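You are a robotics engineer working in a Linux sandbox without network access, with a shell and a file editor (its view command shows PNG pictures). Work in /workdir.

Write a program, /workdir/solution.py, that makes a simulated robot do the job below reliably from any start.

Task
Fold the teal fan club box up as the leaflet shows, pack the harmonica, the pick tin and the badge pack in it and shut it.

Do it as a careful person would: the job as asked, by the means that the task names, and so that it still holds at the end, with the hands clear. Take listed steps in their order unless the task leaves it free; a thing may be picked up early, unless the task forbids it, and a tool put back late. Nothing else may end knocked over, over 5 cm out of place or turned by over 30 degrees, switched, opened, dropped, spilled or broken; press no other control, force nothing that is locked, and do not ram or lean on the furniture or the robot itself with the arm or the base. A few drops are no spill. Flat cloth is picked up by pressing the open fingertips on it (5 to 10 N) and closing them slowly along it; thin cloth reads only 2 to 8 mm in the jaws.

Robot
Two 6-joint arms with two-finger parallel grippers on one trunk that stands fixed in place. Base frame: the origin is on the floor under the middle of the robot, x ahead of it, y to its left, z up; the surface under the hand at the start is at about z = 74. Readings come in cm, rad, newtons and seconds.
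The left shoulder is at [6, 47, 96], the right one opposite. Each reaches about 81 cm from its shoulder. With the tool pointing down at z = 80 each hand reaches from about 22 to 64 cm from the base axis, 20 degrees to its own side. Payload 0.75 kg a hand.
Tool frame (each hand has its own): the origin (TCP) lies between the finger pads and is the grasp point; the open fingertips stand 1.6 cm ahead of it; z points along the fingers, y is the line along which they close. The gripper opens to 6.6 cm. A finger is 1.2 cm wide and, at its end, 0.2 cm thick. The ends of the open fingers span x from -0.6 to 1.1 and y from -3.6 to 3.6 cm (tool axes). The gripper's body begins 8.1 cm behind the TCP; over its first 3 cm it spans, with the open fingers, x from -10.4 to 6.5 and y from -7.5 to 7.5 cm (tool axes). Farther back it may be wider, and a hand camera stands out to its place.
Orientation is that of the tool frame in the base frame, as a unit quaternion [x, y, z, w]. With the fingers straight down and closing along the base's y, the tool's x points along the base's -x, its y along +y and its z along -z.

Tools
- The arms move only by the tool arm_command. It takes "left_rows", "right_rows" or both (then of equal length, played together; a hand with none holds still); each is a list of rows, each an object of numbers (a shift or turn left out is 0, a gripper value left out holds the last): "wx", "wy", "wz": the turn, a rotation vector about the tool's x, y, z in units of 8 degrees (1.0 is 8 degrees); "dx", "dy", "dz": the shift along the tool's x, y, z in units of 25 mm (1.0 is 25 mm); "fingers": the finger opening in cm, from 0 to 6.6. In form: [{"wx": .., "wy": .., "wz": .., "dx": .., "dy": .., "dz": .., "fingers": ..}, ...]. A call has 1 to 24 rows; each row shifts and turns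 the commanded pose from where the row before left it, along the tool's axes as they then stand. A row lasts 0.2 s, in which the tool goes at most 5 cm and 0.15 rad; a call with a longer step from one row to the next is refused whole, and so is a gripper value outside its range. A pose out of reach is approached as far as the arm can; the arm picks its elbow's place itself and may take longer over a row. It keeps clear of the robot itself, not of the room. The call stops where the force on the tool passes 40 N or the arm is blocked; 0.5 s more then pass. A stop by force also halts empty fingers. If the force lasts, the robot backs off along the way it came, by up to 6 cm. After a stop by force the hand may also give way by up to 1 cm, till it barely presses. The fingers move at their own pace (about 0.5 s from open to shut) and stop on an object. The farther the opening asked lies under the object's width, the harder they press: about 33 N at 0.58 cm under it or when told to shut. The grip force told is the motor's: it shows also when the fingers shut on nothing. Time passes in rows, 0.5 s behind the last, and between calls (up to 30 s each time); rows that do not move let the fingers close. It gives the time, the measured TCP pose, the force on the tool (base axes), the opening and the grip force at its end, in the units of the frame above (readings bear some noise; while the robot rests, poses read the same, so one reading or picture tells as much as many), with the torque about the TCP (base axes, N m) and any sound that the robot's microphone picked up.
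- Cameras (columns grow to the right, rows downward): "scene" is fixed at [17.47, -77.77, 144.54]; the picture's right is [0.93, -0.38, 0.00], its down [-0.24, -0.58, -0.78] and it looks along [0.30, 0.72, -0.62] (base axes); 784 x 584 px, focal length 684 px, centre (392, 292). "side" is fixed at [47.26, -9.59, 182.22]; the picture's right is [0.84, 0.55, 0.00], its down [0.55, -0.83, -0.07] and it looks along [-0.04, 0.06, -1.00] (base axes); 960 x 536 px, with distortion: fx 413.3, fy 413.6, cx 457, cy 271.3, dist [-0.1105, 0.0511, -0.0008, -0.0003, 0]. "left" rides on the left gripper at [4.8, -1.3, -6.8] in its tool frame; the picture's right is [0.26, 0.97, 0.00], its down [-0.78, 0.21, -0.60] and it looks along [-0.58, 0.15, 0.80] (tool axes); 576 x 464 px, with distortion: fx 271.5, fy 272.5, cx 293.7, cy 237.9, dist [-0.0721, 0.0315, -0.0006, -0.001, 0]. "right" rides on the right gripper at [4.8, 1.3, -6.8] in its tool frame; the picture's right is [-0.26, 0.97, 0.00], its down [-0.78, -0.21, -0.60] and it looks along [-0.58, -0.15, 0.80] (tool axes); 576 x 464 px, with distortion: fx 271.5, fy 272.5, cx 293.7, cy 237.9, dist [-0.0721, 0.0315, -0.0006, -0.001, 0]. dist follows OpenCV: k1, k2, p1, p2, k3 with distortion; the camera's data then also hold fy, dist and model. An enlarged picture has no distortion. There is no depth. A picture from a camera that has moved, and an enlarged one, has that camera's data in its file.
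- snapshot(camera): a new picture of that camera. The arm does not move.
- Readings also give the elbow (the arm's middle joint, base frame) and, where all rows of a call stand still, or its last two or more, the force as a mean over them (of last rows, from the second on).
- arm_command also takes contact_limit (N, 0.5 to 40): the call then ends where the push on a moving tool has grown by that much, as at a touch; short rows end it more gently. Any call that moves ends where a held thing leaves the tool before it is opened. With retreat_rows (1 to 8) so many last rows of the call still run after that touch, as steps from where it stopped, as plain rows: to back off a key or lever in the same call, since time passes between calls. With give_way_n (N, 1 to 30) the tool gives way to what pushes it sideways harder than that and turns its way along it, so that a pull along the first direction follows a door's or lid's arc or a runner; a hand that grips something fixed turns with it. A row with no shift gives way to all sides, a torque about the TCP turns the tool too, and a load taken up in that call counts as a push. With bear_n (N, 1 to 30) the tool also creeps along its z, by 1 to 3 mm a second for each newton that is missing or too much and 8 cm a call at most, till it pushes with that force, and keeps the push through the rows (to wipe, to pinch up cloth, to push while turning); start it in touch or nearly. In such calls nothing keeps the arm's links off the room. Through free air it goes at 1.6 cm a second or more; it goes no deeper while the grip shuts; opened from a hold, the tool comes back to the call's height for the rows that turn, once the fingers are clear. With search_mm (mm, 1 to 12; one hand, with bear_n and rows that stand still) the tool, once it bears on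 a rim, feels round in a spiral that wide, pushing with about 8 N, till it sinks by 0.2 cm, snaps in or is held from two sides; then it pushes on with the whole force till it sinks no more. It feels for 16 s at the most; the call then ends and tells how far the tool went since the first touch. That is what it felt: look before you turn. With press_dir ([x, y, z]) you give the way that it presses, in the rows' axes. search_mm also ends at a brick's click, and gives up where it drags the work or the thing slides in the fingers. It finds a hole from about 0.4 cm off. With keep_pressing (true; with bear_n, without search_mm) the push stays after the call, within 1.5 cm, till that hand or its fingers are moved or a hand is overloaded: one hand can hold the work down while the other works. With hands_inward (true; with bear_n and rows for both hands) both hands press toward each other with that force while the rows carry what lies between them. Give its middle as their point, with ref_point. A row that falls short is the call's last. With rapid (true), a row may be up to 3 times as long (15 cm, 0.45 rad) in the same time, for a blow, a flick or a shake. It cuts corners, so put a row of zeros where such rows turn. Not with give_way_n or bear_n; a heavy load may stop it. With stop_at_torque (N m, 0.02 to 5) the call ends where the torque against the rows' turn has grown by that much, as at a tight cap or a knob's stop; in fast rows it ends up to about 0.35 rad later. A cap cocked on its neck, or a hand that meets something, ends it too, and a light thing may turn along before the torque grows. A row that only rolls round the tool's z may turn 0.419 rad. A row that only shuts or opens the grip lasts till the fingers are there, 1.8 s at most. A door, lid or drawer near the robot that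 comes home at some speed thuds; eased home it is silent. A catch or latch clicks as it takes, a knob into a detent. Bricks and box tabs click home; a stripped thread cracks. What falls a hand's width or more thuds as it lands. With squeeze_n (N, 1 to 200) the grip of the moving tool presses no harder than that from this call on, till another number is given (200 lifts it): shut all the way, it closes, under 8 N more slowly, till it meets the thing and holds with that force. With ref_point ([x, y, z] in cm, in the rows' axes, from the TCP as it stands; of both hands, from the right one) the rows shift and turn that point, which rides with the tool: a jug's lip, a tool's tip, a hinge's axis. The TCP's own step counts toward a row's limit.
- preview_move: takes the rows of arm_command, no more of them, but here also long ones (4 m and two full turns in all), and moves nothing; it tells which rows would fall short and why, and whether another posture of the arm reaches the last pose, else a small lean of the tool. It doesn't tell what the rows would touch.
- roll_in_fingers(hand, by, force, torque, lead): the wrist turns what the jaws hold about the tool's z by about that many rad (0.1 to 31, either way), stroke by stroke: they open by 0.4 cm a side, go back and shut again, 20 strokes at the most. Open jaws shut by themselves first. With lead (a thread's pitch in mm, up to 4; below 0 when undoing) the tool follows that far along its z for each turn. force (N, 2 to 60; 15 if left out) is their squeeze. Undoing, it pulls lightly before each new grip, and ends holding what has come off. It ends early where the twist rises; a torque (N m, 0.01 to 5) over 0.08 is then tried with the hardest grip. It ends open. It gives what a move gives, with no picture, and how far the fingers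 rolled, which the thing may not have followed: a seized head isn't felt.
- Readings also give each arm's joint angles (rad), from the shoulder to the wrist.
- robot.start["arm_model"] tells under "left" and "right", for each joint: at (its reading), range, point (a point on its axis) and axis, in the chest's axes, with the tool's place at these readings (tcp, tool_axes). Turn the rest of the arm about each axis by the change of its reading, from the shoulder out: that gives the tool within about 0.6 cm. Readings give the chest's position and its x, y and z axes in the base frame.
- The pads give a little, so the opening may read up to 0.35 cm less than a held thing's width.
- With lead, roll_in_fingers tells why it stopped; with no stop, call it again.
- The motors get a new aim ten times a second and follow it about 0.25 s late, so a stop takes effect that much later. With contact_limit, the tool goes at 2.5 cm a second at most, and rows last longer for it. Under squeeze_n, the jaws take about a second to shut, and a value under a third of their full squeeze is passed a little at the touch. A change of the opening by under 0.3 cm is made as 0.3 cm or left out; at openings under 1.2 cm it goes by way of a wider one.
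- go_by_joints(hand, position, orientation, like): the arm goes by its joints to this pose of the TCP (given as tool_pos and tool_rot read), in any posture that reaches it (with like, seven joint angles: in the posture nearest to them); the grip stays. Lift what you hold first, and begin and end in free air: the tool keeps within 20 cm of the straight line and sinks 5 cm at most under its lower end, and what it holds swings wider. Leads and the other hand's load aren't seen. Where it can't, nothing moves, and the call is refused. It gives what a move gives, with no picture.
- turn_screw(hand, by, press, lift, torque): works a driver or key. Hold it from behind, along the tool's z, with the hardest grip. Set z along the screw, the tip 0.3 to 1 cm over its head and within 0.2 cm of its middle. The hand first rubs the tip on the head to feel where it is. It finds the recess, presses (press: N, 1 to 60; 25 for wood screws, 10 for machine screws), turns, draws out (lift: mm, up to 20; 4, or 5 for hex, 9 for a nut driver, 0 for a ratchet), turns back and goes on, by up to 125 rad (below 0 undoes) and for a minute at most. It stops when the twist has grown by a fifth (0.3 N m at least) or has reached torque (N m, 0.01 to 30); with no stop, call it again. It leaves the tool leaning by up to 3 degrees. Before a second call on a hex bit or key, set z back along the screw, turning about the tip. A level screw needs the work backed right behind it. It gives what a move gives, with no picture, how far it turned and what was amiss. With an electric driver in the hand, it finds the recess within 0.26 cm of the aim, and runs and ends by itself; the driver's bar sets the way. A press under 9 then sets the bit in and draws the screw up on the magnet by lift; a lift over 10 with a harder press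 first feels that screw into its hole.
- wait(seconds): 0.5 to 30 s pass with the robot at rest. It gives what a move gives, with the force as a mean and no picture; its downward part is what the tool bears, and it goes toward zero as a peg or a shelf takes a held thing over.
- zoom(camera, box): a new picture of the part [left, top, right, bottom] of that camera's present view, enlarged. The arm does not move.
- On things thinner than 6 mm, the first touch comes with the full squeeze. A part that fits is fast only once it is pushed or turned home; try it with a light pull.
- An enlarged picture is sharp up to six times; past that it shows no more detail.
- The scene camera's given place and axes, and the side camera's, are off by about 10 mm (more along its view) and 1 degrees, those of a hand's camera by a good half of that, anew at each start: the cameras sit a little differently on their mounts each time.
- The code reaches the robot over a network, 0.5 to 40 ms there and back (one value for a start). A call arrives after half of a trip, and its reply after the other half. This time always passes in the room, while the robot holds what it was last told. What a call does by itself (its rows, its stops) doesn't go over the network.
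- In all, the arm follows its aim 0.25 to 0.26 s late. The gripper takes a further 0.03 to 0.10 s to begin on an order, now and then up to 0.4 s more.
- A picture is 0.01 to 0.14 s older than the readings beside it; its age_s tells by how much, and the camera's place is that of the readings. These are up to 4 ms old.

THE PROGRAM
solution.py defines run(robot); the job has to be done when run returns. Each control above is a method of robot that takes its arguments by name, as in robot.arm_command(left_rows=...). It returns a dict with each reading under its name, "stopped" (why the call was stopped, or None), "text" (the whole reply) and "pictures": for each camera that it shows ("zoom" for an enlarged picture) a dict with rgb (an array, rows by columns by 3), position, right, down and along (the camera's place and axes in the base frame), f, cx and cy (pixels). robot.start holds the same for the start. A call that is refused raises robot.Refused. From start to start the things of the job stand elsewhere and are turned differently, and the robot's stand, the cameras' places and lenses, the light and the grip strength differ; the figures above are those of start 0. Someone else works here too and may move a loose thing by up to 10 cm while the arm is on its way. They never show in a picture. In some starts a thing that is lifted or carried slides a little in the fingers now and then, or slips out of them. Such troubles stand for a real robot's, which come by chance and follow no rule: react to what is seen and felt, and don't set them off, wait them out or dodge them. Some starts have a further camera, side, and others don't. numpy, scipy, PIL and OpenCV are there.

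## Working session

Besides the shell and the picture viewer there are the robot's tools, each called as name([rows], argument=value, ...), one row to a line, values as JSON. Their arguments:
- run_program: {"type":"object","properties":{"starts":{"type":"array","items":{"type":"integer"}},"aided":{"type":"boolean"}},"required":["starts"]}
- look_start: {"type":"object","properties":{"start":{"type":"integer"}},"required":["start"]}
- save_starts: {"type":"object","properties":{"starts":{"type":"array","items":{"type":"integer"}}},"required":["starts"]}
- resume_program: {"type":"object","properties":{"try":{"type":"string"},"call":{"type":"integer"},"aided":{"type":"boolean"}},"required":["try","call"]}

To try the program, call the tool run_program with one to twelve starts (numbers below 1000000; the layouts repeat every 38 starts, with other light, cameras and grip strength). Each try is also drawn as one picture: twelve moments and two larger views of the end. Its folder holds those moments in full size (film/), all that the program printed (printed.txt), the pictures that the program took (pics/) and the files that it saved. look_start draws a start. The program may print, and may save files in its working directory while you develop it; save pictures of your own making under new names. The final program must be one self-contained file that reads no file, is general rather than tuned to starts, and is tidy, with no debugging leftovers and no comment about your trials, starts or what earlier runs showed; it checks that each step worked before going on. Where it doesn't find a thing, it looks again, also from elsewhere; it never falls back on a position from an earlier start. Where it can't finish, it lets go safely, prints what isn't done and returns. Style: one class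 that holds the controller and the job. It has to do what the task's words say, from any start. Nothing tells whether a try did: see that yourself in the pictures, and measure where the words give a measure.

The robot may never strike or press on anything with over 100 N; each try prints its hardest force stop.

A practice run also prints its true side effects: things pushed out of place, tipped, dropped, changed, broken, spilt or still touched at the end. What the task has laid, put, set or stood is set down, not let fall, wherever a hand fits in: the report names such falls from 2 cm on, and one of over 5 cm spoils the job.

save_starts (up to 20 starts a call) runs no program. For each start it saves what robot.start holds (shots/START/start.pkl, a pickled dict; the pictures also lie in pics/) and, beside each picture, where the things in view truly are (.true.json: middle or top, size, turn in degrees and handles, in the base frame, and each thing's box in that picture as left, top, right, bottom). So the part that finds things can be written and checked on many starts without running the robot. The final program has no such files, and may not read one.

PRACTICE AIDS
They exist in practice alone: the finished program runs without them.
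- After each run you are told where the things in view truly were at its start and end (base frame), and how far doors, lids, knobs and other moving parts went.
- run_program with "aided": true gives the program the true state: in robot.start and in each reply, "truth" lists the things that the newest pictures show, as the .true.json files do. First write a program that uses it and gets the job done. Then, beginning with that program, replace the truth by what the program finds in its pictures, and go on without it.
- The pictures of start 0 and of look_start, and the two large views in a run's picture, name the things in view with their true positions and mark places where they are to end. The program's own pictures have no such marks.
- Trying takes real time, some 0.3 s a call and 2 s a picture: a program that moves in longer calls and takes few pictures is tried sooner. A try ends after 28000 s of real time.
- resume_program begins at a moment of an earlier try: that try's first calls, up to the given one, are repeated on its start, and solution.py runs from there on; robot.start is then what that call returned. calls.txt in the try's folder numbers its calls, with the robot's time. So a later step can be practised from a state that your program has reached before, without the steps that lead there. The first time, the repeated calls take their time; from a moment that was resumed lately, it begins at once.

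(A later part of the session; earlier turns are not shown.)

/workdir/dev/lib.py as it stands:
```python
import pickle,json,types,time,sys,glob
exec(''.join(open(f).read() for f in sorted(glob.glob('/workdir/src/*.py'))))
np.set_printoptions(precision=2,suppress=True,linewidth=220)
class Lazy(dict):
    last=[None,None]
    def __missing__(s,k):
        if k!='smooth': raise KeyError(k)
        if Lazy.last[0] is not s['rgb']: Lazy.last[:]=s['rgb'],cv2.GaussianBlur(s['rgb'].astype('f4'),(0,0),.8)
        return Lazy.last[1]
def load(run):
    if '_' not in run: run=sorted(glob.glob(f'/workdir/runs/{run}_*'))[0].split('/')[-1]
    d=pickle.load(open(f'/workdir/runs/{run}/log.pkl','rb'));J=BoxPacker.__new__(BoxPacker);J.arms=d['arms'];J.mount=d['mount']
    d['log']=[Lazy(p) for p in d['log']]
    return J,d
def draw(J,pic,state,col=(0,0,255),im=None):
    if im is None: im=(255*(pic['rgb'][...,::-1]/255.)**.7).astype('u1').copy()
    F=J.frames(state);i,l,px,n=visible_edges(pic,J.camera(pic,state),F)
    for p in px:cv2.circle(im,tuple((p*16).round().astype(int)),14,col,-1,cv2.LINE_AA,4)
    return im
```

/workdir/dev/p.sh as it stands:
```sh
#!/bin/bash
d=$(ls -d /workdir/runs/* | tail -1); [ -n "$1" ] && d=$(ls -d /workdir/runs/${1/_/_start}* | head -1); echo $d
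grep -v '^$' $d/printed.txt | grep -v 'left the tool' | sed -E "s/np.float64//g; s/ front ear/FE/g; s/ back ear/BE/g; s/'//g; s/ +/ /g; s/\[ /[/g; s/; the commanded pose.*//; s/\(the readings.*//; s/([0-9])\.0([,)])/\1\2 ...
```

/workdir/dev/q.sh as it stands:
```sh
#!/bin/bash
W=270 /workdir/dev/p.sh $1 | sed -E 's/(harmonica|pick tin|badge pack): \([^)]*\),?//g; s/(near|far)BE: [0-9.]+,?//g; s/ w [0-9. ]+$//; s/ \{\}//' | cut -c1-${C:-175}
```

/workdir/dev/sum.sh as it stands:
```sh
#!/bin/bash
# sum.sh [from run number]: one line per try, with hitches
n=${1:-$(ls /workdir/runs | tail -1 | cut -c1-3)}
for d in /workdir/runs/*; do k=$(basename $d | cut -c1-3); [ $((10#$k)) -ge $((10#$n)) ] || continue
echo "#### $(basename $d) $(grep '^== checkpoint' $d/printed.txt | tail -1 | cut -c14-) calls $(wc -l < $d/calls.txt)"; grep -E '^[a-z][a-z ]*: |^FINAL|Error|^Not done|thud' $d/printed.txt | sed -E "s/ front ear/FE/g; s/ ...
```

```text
truly, at the end (base frame, cm): teal fan club box middle [36.6, -9.8, 74.1], turned 178.0 degrees; harmonica middle [36.1, -14.9, 75.2], turned -1.0 degrees; teal fan club box inside top [36.6, -9.9, 74.3], turned 178.0 degrees; pick tin middle [33.4, -7.7, 75.2], turned -85.0 degrees; badge pack middle [39.7, -7.4, 75.3], turned -91.0 degrees; teal fan club box right back ear middle [30.9, -17.9, 76.7], turned to 89.4 degrees (shut 90.0, open 0.0); teal fan club box back wall middle [36.2, -18.5, 76.7], turned to 87.3 degrees (shut 90.0, open 0.0); teal fan club box left back ear middle [41.6, -18.3, 76.7], turned to 89.4 degrees (shut 90.0, open 0.0); teal fan club box lid middle [36.6, -10.5, 79.5], turned to 90.3 degrees (shut 90.0, open 0.0); teal fan club box right lid wing middle [28.9, -9.8, 77.6], turned to 90.3 degrees (shut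 90.0, open 0.0); teal fan club box right side middle [28.4, -9.4, 76.7], turned to 89.5 degrees (shut 90.0, open 0.0); teal fan club box left lid wing middle [44.1, -10.4, 77.6], turned to 94.2 degrees (shut 90.0, open 0.0); picking board middle [49.8, 19.4, 74.4], turned -94.0 degrees; teal fan club box left side middle [44.8, -10.1, 76.7], turned to 89.5 degrees (shut 90.0, open 0.0); teal fan club box wall top middle [36.9, -1.4, 79.1], turned to 91.9 degrees (shut 90.0, open 0.0); teal fan club box lid flap middle [36.9, -2.3, 77.8], turned to 88.9 degrees (shut 90.0, open 0.0)
truly, parts that move: teal fan club box right side turns from 90 (shut) to 0 (open) degrees: -0 at the start, -0 to 140.1 on the way, 89.5 at the end; teal fan club box right front ear turns from 90 (shut) to 0 (open) degrees: -0 at the start, -11.6 to 137.7 on the way, 89.6 at the end; teal fan club box right back ear turns from 90 (shut) to 0 (open) degrees: -0 at the start, -11.5 to 142.2 on the way, 89.4 at the end; teal fan club box inner wall turns from 90 (shut) to 0 (open) degrees: 0 at the start, -0.1 to 124.3 on the way, 87.3 at the end; teal fan club box front wall turns from 90 (shut) to 0 (open) degrees: -0 at the start, -2.4 to 90.6 on the way, 89.4 at the end; teal fan club box wall top turns from 90 (shut) to 0 (open) degrees: -0 at the start, -0.8 to 93.9 on the way, 91.9 at the end; teal fan club box back wall turns from 90 (shut) to 0 (open) degrees: -0.1 at the start, -1 to 90.5 on the way, 87.3 at the end; teal fan club box right lid wing turns from 90 (shut) to 0 (open) degrees: 0 at the start, 0 to 152.3 on the way, 90.3 at the end

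start 127: the program ran to its end; ended at 1505 s after 920 calls; force stops 2, the hardest at 40 N; side effects: none; picture: runs/076_start127/film.png
truly, at the start (base frame, cm): teal fan club box middle [39.1, -14.5, 74.1], turned 155.0 degrees; harmonica middle [36.2, 26.4, 75.8], turned -110.0 degrees; teal fan club box inside top [39.1, -14.7, 74.3], turned 155.0 degrees; pick tin middle [43.8, 23.7, 75.8], turned -110.0 degrees; badge pack middle [52.7, 20.5, 75.9], turned -110.0 degrees; teal fan club box right side middle [29.4, -10.1, 74.1], turned to -0.0 degrees (shut 90.0, open 0.0); teal fan club box right front ear middle [34.1, 0.1, 74.1], turned to -0.0 degrees (shut 90.0, open 0.0); teal fan club box front wall middle [43.8, -4.4, 74.1], turned to -0.0 degrees (shut 90.0, open 0.0); teal fan club box wall top middle [45.0, -1.8, 74.1], turned to -0.0 degrees (shut 90.0, open 0.0); picking board middle [45.2, 23.2, 74.4], turned -110.0 degrees; teal fan club box inner wall middle [46.1, 0.8, 74.1], turned to 0.0 degrees (shut 90.0, open 0.0); teal fan club box right back ear middle [24.8, -20.2, 74.1], turned to 0.0 degrees (shut 90.0, open 0.0); teal fan club box back wall middle [34.5, -24.7, 74.1], turned to -0.0 degrees (shut 90.0, open 0.0); teal fan club box left side middle [48.8, -19.0, 74.1], turned to -0.0 degrees (shut 90.0, open 0.0); teal fan club box left front ear middle [53.5, -8.7, 74.1], turned to -0.0 degrees (shut 90.0, open 0.0); teal fan club box left back ear middle [44.2, -29.1, 74.1], turned to 0.0 degrees (shut 90.0, open 0.0)
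truly, at the end (base frame, cm): teal fan club box middle [36.1, -9.6, 74.1], turned 180.0 degrees; harmonica middle [36.0, -14.7, 75.2], turned 180.0 degrees; teal fan club box inside top [36.1, -9.7, 74.3], turned 180.0 degrees; pick tin middle [33.0, -8.0, 75.2], turned -87.0 degrees; badge pack middle [39.4, -7.7, 75.3], turned -90.0 degrees; teal fan club box right back ear middle [30.7, -17.9, 76.7], turned to 89.4 degrees (shut 90.0, open 0.0); teal fan club box back wall middle [36.1, -18.3, 76.7], turned to 87.3 degrees (shut 90.0, open 0.0); teal fan club box left back ear middle [41.5, -17.9, 76.7], turned to 89.4 degrees (shut 90.0, open 0.0); teal fan club box lid middle [36.1, -10.3, 79.4], turned to 90.9 degrees (shut 90.0, open 0.0); picking board middle [45.2, 23.2, 74.4], turned -110.0 degrees; teal fan club box right lid wing middle [28.5, -9.9, 77.5], turned to 91.3 degrees (shut 90.0, open 0.0); teal fan club box right side middle [28.0, -9.5, 76.7], turned to 89.3 degrees (shut 90.0, open 0.0); teal fan club box left lid wing middle [43.8, -9.9, 77.5], turned to 92.1 degrees (shut 90.0, open 0.0); teal fan club box left side middle [44.3, -9.6, 76.7], turned to 89.3 degrees (shut 90.0, open 0.0); teal fan club box wall top middle [36.2, -1.2, 79.2], turned to 86.7 degrees (shut 90.0, open 0.0); teal fan club box lid flap middle [36.2, -2.0, 77.6], turned to 88.4 degrees (shut 90.0, open 0.0)
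truly, parts that move: teal fan club box right side turns from 90 (shut) to 0 (open) degrees: -0 at the start, -0 to 143.6 on the way, 89.3 at the end; teal fan club box right front ear turns from 90 (shut) to 0 (open) degrees: -0 at the start, -20.8 to 133.6 on the way, 89.6 at the end; teal fan club box front wall turns from 90 (shut) to 0 (open) degrees: -0 at the start, -1.4 to 94.8 on the way, 89.4 at the end; teal fan club box wall top turns from 90 (shut) to 0 (open) degrees: -0 at the start, -3.5 to 94 on the way, 86.7 at the end; teal fan club box inner wall turns from 90 (shut) to 0 (open) degrees: 0 at the start, -0.3 to 127.6 on the way, 92.5 at the end; teal fan club box right back ear turns from 90 (shut) to 0 (open) degrees: 0 at the start, -20.8 to 133.9 on the way, 89.4 at the end; teal fan club box back wall turns from 90 (shut) to 0 (open) degrees: -0 at the start, -1.2 to 90.5 on the way, 87.3 at the end; teal fan club box left side turns from 90 (shut) to 0 (open) degrees: -0 at the start, -0 to 143.6 on the way, 89.3 at the end

start 128: the program ran to its end; ended at 1512 s after 912 calls; force stops 1, the hardest at 47 N; side effects: none; picture: runs/076_start128/film.png
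truly, at the start (base frame, cm): teal fan club box middle [44.7, -20.3, 74.1], turned 168.0 degrees; harmonica middle [32.1, 10.8, 75.8], turned -56.0 degrees; teal fan club box inside top [44.7, -20.4, 74.3], turned 168.0 degrees; pick tin middle [38.7, 15.3, 75.8], turned -56.0 degrees; badge pack middle [46.6, 20.6, 75.9], turned -56.0 degrees; teal fan club box right side middle [34.3, -18.0, 74.1], turned to -0.0 degrees (shut 90.0, open 0.0); teal fan club box right front ear middle [36.7, -7.0, 74.1], turned to -0.0 degrees (shut 90.0, open 0.0); teal fan club box front wall middle [47.1, -9.4, 74.1], turned to -0.0 degrees (shut 90.0, open 0.0); teal fan club box wall top middle [47.7, -6.6, 74.1], turned to -0.0 degrees (shut 90.0, open 0.0); teal fan club box inner wall middle [48.3, -3.9, 74.1], turned to 0.0 degrees (shut 90.0, open 0.0); teal fan club box right back ear middle [31.9, -28.9, 74.1], turned to 0.0 degrees (shut 90.0, open 0.0); teal fan club box back wall middle [42.3, -31.2, 74.1], turned to -0.0 degrees (shut 90.0, open 0.0); teal fan club box left side middle [55.1, -22.6, 74.1], turned to -0.0 degrees (shut 90.0, open 0.0); teal fan club box left front ear middle [57.5, -11.6, 74.1], turned to -0.0 degrees (shut 90.0, open 0.0); teal fan club box left back ear middle [52.7, -33.4, 74.1], turned to 0.0 degrees (shut 90.0, open 0.0); teal fan club box right lid wing middle [30.6, -39.9, 74.1], turned to 0.0 degrees (shut 90.0, open 0.0)
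truly, at the end (base frame, cm): teal fan club box middle [35.5, -9.8, 74.1], turned 177.0 degrees; harmonica middle [35.1, -14.7, 75.2], turned 177.0 degrees; teal fan club box inside top [35.5, -10.0, 74.3], turned 177.0 degrees; pick tin middle [32.3, -8.1, 75.2], turned -89.0 degrees; badge pack middle [38.8, -8.1, 75.3], turned -92.0 degrees; teal fan club box right back ear middle [29.7, -17.9, 76.7], turned to 89.4 degrees (shut 90.0, open 0.0); teal fan club box back wall middle [35.0, -18.6, 76.7], turned to 87.4 degrees (shut 90.0, open 0.0); teal fan club box left back ear middle [40.4, -18.4, 76.7], turned to 89.4 degrees (shut 90.0, open 0.0); teal fan club box lid middle [35.4, -10.5, 79.3], turned to 91.7 degrees (shut 90.0, open 0.0); picking board middle [40.0, 16.2, 74.4], turned -56.0 degrees; teal fan club box right lid wing middle [27.7, -9.8, 77.3], turned to 88.1 degrees (shut 90.0, open 0.0); teal fan club box right side middle [27.3, -9.4, 76.7], turned to 89.3 degrees (shut 90.0, open 0.0); teal fan club box left lid wing middle [43.0, -10.6, 77.3], turned to 93.1 degrees (shut 90.0, open 0.0); teal fan club box left side middle [43.7, -10.2, 76.7], turned to 89.3 degrees (shut 90.0, open 0.0); teal fan club box wall top middle [35.9, -1.5, 79.2], turned to 89.0 degrees (shut 90.0, open 0.0); teal fan club box lid flap middle [35.9, -2.3, 77.3], turned to 87.8 degrees (shut 90.0, open 0.0)
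truly, parts that move: teal fan club box right side turns from 90 (shut) to 0 (open) degrees: -0 at the start, -0 to 145.7 on the way, 89.3 at the end; teal fan club box right front ear turns from 90 (shut) to 0 (open) degrees: -0 at the start, -26.3 to 141.8 on the way, 89.6 at the end; teal fan club box front wall turns from 90 (shut) to 0 (open) degrees: -0 at the start, -2 to 94.3 on the way, 89.4 at the end; teal fan club box wall top turns from 90 (shut) to 0 (open) degrees: -0 at the start, -3.2 to 94.1 on the way, 89 at the end; teal fan club box inner wall turns from 90 (shut) to 0 (open) degrees: 0 at the start, -0.1 to 124.9 on the way, 90.1 at the end; teal fan club box right back ear turns from 90 (shut) to 0 (open) degrees: 0 at the start, -26.3 to 135.2 on the way, 89.4 at the end; teal fan club box back wall turns from 90 (shut) to 0 (open) degrees: -0 at the start, -1.6 to 90.5 on the way, 87.4 at the end; teal fan club box left side turns from 90 (shut) to 0 (open) degrees: -0 at the start, -0 to 144.8 on the way, 89.3 at the end

start 129: the program ran to its end; ended at 1582 s after 979 calls; force stops 3, the hardest at 40 N; side effects: none; picture: runs/076_start129/film.png
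truly, at the start (base frame, cm): teal fan club box middle [44.1, -10.5, 74.1], turned 149.0 degrees; harmonica middle [41.1, 21.7, 75.8], turned -98.0 degrees; teal fan club box inside top [44.0, -10.6, 74.3], turned 149.0 degrees; pick tin middle [49.0, 20.6, 75.8], turned -98.0 degrees; badge pack middle [58.5, 19.3, 75.9], turned -98.0 degrees; teal fan club box right side middle [35.0, -4.9, 74.1], turned to 0.0 degrees (shut 90.0, open 0.0); teal fan club box right back ear middle [29.2, -14.4, 74.1], turned to 0.0 degrees (shut 90.0, open 0.0); teal fan club box right front ear middle [40.9, 4.7, 74.1], turned to -0.0 degrees (shut 90.0, open 0.0); teal fan club box back wall middle [38.2, -20.0, 74.1], turned to -0.0 degrees (shut 90.0, open 0.0); teal fan club box front wall middle [49.9, -1.0, 74.1], turned to -0.0 degrees (shut 90.0, open 0.0); teal fan club box wall top middle [51.4, 1.5, 74.1], turned to -0.0 degrees (shut 90.0, open 0.0); teal fan club box right lid wing middle [24.3, -24.4, 74.1], turned to 0.0 degrees (shut 90.0, open 0.0); teal fan club box inner wall middle [52.8, 3.8, 74.1], turned to 0.0 degrees (shut 90.0, open 0.0); teal fan club box left side middle [53.2, -16.1, 74.1], turned to -0.0 degrees (shut 90.0, open 0.0); teal fan club box lid middle [32.7, -29.1, 74.1], turned to 0.0 degrees (shut 90.0, open 0.0); teal fan club box left back ear middle [47.4, -25.5, 74.1], turned to 0.0 degrees (shut 90.0, open 0.0)
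truly, at the end (base frame, cm): teal fan club box middle [35.3, -9.8, 74.1], turned 180.0 degrees; harmonica middle [34.5, -15.1, 75.2], turned -1.0 degrees; teal fan club box inside top [35.3, -10.0, 74.3], turned 180.0 degrees; pick tin middle [31.9, -8.4, 75.2], turned -89.0 degrees; badge pack middle [38.6, -8.1, 75.3], turned -90.0 degrees; teal fan club box right back ear middle [29.9, -18.1, 76.7], turned to 89.4 degrees (shut 90.0, open 0.0); teal fan club box back wall middle [35.3, -18.6, 76.7], turned to 87.3 degrees (shut 90.0, open 0.0); teal fan club box left back ear middle [40.6, -18.2, 76.7], turned to 89.4 degrees (shut 90.0, open 0.0); teal fan club box lid middle [35.3, -10.6, 79.5], turned to 90.3 degrees (shut 90.0, open 0.0); teal fan club box right lid wing middle [27.6, -10.1, 77.6], turned to 87.8 degrees (shut 90.0, open 0.0); teal fan club box right side middle [27.2, -9.8, 76.7], turned to 89.4 degrees (shut 90.0, open 0.0); teal fan club box left lid wing middle [42.9, -10.2, 77.6], turned to 92.7 degrees (shut 90.0, open 0.0); teal fan club box left side middle [43.5, -9.9, 76.7], turned to 89.4 degrees (shut 90.0, open 0.0); picking board middle [50.6, 20.4, 74.4], turned -98.0 degrees; teal fan club box wall top middle [35.4, -1.5, 79.1], turned to 90.6 degrees (shut 90.0, open 0.0); teal fan club box lid flap middle [35.4, -2.3, 77.8], turned to 88.9 degrees (shut 90.0, open 0.0)
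truly, parts that move: teal fan club box right side turns from 90 (shut) to 0 (open) degrees: 0 at the start, 0 to 142.5 on the way, 89.4 at the end; teal fan club box right back ear turns from 90 (shut) to 0 (open) degrees: 0 at the start, -17.7 to 137.4 on the way, 89.4 at the end; teal fan club box right front ear turns from 90 (shut) to 0 (open) degrees: -0 at the start, -17.8 to 138.8 on the way, 89.6 at the end; teal fan club box back wall turns from 90 (shut) to 0 (open) degrees: -0 at the start, -0.9 to 90.5 on the way, 87.3 at the end; teal fan club box front wall turns from 90 (shut) to 0 (open) degrees: -0 at the start, -2.1 to 94.5 on the way, 89.4 at the end; teal fan club box wall top turns from 90 (shut) to 0 (open) degrees: -0 at the start, -3.2 to 94.7 on the way, 90.6 at the end; teal fan club box right lid wing turns from 90 (shut) to 0 (open) degrees: 0 at the start, 0 to 146.8 on the way, 87.8 at the end; teal fan club box inner wall turns from 90 (shut) to 0 (open) degrees: 0 at the start, -0.3 to 123.2 on the way, 88.5 at the end
```

```bash
cd /workdir && dev/sum.sh 076 | grep -v FINAL | cut -c1-150; dev/q.sh 076_26 | sed -n '/## 8/,$p' | head -70
```

```text
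#### 076_start126  s16 call 1030 t 1720.5 calls 1035
fold up the sides: the box is not as expected
#### 076_start127  s16 call 915 t 1499.9 calls 920
#### 076_start128  s16 call 907 t 1506.0 calls 912
#### 076_start129  s16 call 974 t 1577.0 calls 979
#### 076_start20  s16 call 917 t 1570.2 calls 922
#### 076_start21  s16 call 1016 t 1737.4 calls 1021
#### 076_start22  s16 call 869 t 1473.5 calls 874
#### 076_start23  s16 call 948 t 1613.8 calls 953
#### 076_start24  s16 call 859 t 1421.6 calls 864
#### 076_start25  s16 call 946 t 1582.4 calls 951
crease the inner wall: the right hand cannot reach [44.4  1.  76.4]
#### 076_start26  s10 call 625 t 1118.9 calls 716
fold up the sides: the box is not as expected
fold the near wing: the box is not as expected
   NOTE call 667 heard: thud
fold the near wing: the box is not as expected
fold the near wing: the box is not as expected
fold the near wing: the box is not as expected
fold the near wing: the box is not as expected
Not done
#### 076_start27  s16 call 895 t 1479.3 calls 900
pack the harmonica: the left hand was stopped
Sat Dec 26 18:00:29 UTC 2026
## 8 fold the flap
 seen flap 547 (40.4,-12.4,0,0) {top: 92.6,flap: 63.4} aim [-0.6 -24.31 11 ] is [-0.68 -24.25 11.2 ] F [-1 -1 -4.]
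 est [41.2 -12.6 -0.5]
== checkpoint s9 call 547 t 988.4
## 9 fold the far wing
 seen far wing 598 (40.1,-10.4,1,0) {far wing: 64.1} aim [3.31 -22.01 11 ] is [3.25 -22.01 11.08] F [7 2 -2.]
 est [40.7 -10.7 1.2]
 seen far wing 625 (39.7,-10.5,1,0) {far wing: 91.2} aim [4.23 -21.52 11 ] is [4.35 -21.41 11.04] F [7 4 -4.]
 est [40.3 -10.6 1.2]
== checkpoint s10 call 625 t 1118.9
## 10 fold the near wing
fold the near wing: the box is not as expected
 hitch 661 (28,-37,71.1,91,49) {lid: 2.6,flap: 55.1,near wing: 63.8,far wing: 84.7} aim [-3.82 -21.5 11 ] is [-3.93 -21.46 10.83] F [-5 -2 -1.]
 NOTE call 667 heard: thud
fold the near wing: the box is not as expected
 hitch 674 (-7.3,-32.2,5.1,88,179) aim [-0 -2 11.6] is [0.03 -1.93 11.7 ] F [1 3 1.]
fold the near wing: the box is not as expected
 hitch 687 (-7.3,-32.2,5.1,88,179) aim [-0 -2 11.6] is [0.08 -1.89 11.46] F [1 3 2.]
fold the near wing: the box is not as expected
 hitch 699 (-7.3,-32.2,5.1,88,179) aim [-0 -2 11.6] is [0.09 -1.83 11.59] F [1 2 3.]
fold the near wing: the box is not as expected
 hitch 711 (-7.3,-32.2,5.1,88,179) aim [-0 -2 11.6] is [0.01 -1.98 11.59] F [2 1 3.]
Not done
```

View /workdir/runs/076_start26/film.png

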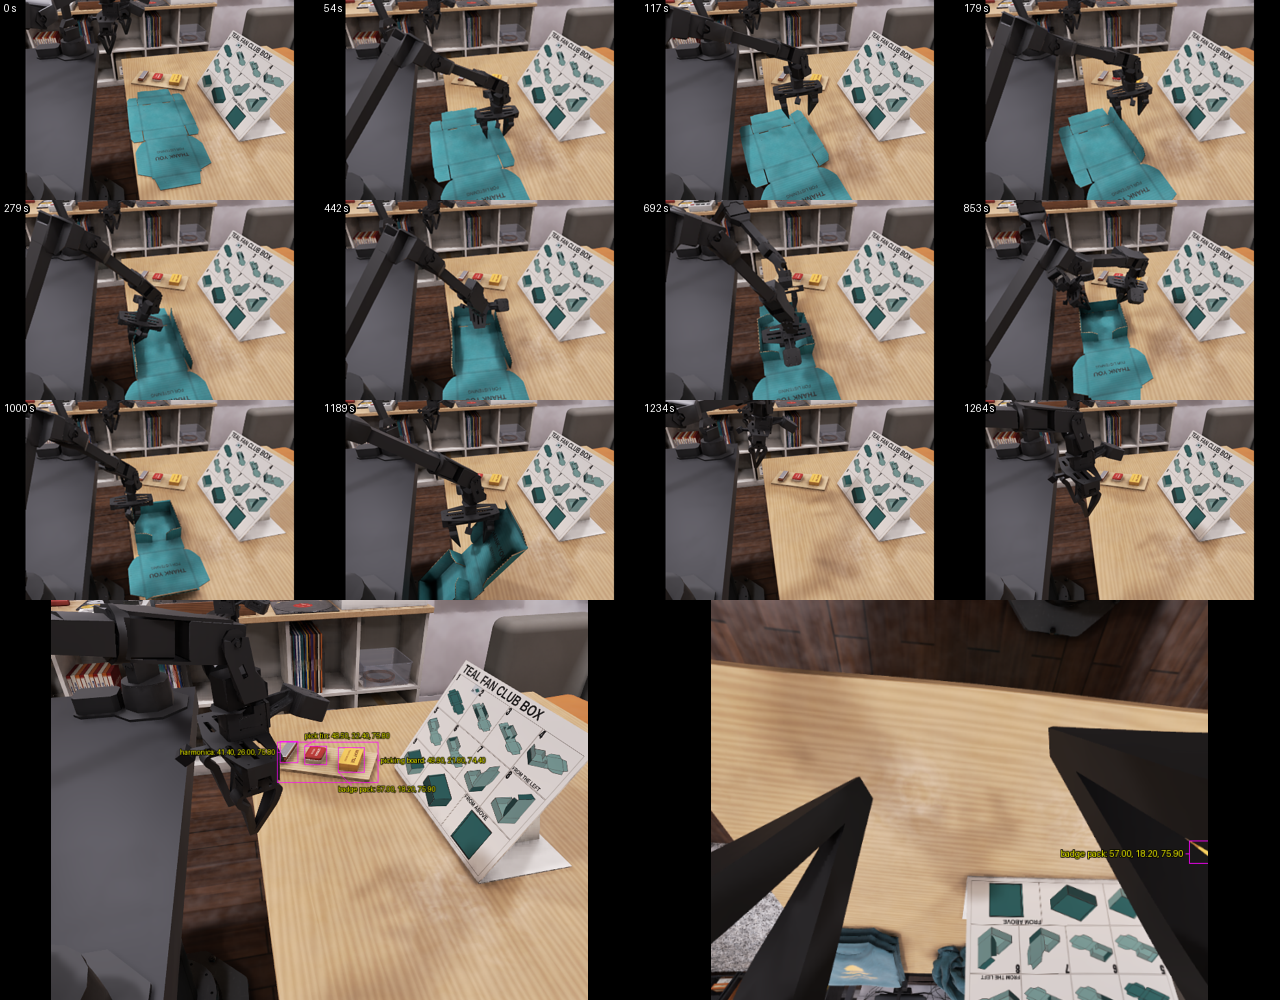

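```bash
cd /workdir && cat dev/mv.py | head -20; python3 dev/mv.py 076_start26 625 662 right | cut -c1-190; python3 - <<'EOF'
import sys;sys.path.insert(0,'/workdir/dev')
from lib import *
J,d=load('076_start26')
for p in d['log']:
    if 620<=p['call']<=670: b=p['truth'].get('box');print(p['call'],p['camera'],p.get('n'),b and (b['centre'],b['yaw'],b['tilt']),p['truth'].get('near wing',{}).get('now'),p['state'][:3])
EOF
```

```text
import sys;sys.path.insert(0,'/workdir/dev')
from lib import *
# mv.py RUN first last [hand]: aims and places of the fingertips in the box frame
J,d=load(sys.argv[1]);a,b=map(int,sys.argv[2:4])
for n,h,aim,sl,q,T,C,F in d['moves']:
    if a<=n<=b and h in (sys.argv[4:] or HANDS):
        p=([p for p in d['log'] if p['call']<=n] or d['log'][:1])[-1];J.state=p.get('after',p['state']);I=inverse(J.box())
        A=I@J.forward(h,aim+J.joint_errors(h))[0];R=I@J.forward(h,q+J.joint_errors(h))[0]
        print(n,h[0],'aim',carry(A,(.25,0,TIP)),'is',carry(R,(.25,0,TIP)),'F',np.round(F[:3]),'dq',np.degrees(aim-q).round(1))
626 r aim [ -9.54 -21.5    4.04] is [ -9.39 -21.25   4.12] F [2. 2. 3.] dq [-0.2 -0.1  0.4 -0.2 -0.2  0.2]
628 r aim [ -9.54 -21.5    0.64] is [ -9.43 -21.35   0.61] F [2. 1. 3.] dq [-0.3 -0.2  0.3  0.3 -0.1 -0.7]
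629 r aim [ -9.54 -21.5    0.64] is [ -9.47 -21.41   0.63] F [ 4.  3. -4.] dq [ 0.  -0.1  0.2 -0.3  0.1  0.4]
630 r aim [ -9.54 -21.5    0.04] is [ -9.79 -21.65   0.07] F [-4. -1. 24.] dq [ 0.   0.2 -0.2 -0.1 -0.4  0.2]
631 r aim [ -9.54 -21.5    0.04] is [ -9.49 -21.63   0.06] F [-1. -2. 20.] dq [ 0.3  0.1 -0.2 -0.1  0.2  0.4]
632 r aim [ -9.49 -21.64   0.14] is [ -9.47 -21.64   0.16] F [-9. -3. 15.] dq [ 0.  -0.   0.1  0.  -0.3 -0.1]
633 r aim [ -9.49 -21.64   0.14] is [ -9.46 -21.64   0.18] F [-9. -3. 15.] dq [ 0.  -0.   0.2  0.  -0.4 -0.1]
634 r aim [ -9.25 -21.64   1.  ] is [ -9.14 -21.66   1.19] F [-9. -2. 17.] dq [ 0.1  0.2  0.2  0.1 -0.4 -0. ]
635 r aim [ -9.56 -21.64   0.4 ] is [ -9.43 -21.59   0.68] F [ 2.  0. 11.] dq [ 0.2  0.5  0.1 -0.3 -0.3  0.5]
636 r aim [-10.11 -21.64  -0.09] is [ -9.9  -21.61   0.13] F [ 2.  1. 10.] dq [ 0.2  0.4  0.1 -0.2 -0.1  0.3]
637 r aim [-10.11 -21.64  -0.09] is [ -9.85 -21.6    0.16] F [3. 2. 6.] dq [ 0.2  0.6 -0.1 -0.1  0.3  0.8]
638 r aim [ -9.84 -21.6   -0.09] is [ -9.77 -21.62   0.13] F [-12.  -5.  27.] dq [ 0.1  0.4  0.  -0.1 -0.4  0.6]
639 r aim [ -9.84 -21.6   -0.09] is [ -9.77 -21.62   0.13] F [-11.  -4.  26.] dq [ 0.1  0.4  0.  -0.1 -0.4  0.5]
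640 r aim [ -9.01 -21.6    1.69] is [ -8.98 -21.68   1.82] F [-10.  -2.  15.] dq [ 0.  -0.2  0.4  0.2 -0.7  0.1]
641 r aim [ -9.69 -21.65   0.66] is [ -9.66 -21.66   1.09] F [ 0. -0. 17.] dq [ 0.2  0.7 -0.  -0.2 -0.6  0.2]
642 r aim [-10.51 -21.65  -0.11] is [-10.14 -21.53   0.18] F [ 3.  2. 11.] dq [ 0.4  0.5  0.2 -0.8 -0.   1. ]
643 r aim [-10.51 -21.65  -0.11] is [ -9.94 -21.6    0.2 ] F [4. 2. 9.] dq [0.5 0.6 0.1 0.  0.6 0.4]
644 r aim [-10.   -21.64  -0.11] is [ -9.98 -21.63   0.14] F [-14.  -5.  27.] dq [-0.   0.4  0.2  0.  -0.8  0.2]
645 r aim [-10.   -21.64  -0.11] is [ -9.98 -21.63   0.14] F [-11.  -4.  28.] dq [-0.   0.4  0.2  0.  -0.8  0.2]
646 r aim [ -9.35 -21.64   1.3 ] is [ -8.98 -21.72   1.78] F [-7. -3. 23.] dq [ 0.4  0.1  0.9 -0.  -1.3 -0.4]
647 r aim [ -9.58 -21.72   0.67] is [ -9.54 -21.68   1.5 ] F [-2. -2. 24.] dq [ 0.2  1.3  0.  -0.2 -1.3 -0.1]
648 r aim [-10.59 -21.72   0.09] is [-10.28 -21.76   0.17] F [6. 3. 3.] dq [ 0.7  0.1  0.2 -0.9  0.2  1.5]
649 r aim [-10.59 -21.72   0.09] is [-10.43 -21.88   0.16] F [3. 2. 4.] dq [ 0.4  0.3 -0.2  0.2  0.4  0. ]
650 r aim [-10.44 -21.85   0.09] is [-10.34 -21.84   0.19] F [-9. -2. 19.] dq [ 0.   0.3 -0.2  0.2  0.5 -0.3]
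651 r aim [-10.44 -21.85   0.09] is [-10.42 -21.88   0.13] F [-8. -1. 19.] dq [ 0.   0.2 -0.2  0.2  0.3 -0.3]
652 r aim [-10.35 -21.85   0.12] is [-10.19 -21.9    0.34] F [-11.  -3.  16.] dq [ 0.   0.2  0.3  0.3 -0.5 -0.1]
653 r aim [-10.44 -21.88   0.01] is [-10.18 -21.83   0.27] F [5. 3. 9.] dq [ 0.4  0.3  0.4 -0.4 -0.5  0.3]
654 r aim [-11.92 -21.88  -0.05] is [-12.25 -22.01  -0.3 ] F [ 3.  2. -3.] dq [ 0.1 -0.4 -0.2 -0.6 -0.   1. ]
655 r aim [-11.92 -21.88  -0.05] is [-13.25 -21.98  -0.36] F [-9.  1.  0.] dq [-1.  -0.3 -1.  -0.9 -0.7 -0.9]
656 r aim [-13.2  -21.94   0.25] is [-13.32 -22.12   0.15] F [ 2.  2. -6.] dq [ 0.2 -0.2 -0.1  0.  -0.1  0.6]
657 r aim [-13.2  -21.93   7.65] is [-13.21 -21.93   7.64] F [-1. -0. -5.] dq [-0.  -0.   0.  -0.  -0.   0.5]
659 r aim [ -3.82 -21.5   11.  ] is [ -3.9  -21.46  10.86] F [-5. -2. -1.] dq [-0.1 -0.1 -0.2 -0.1  0.3 -0.7]
625 right True ([39.7, -10.5, 74.2], -179.0, 0) 1.0 [ 40.76 -10.64   1.23]
627 right True ([39.7, -10.5, 74.2], -179.0, 0) 1.0 [ 40.35 -10.63   1.23]
660 right False ([28.0, -37.0, 71.0], -89.0, 49) 63.8 [ 40.4  -10.61   1.1 ]
661 scene False ([28.0, -37.0, 71.1], -89.0, 49) 63.8 [ 40.4  -10.61   1.1 ]
669 right None ([-7.3, -32.2, 5.1], -92.0, 179) None [ 40.4  -10.61   1.1 ]
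670 scene None ([-7.3, -32.2, 5.1], -92.0, 179) None [ 40.4  -10.61   1.1 ]
```

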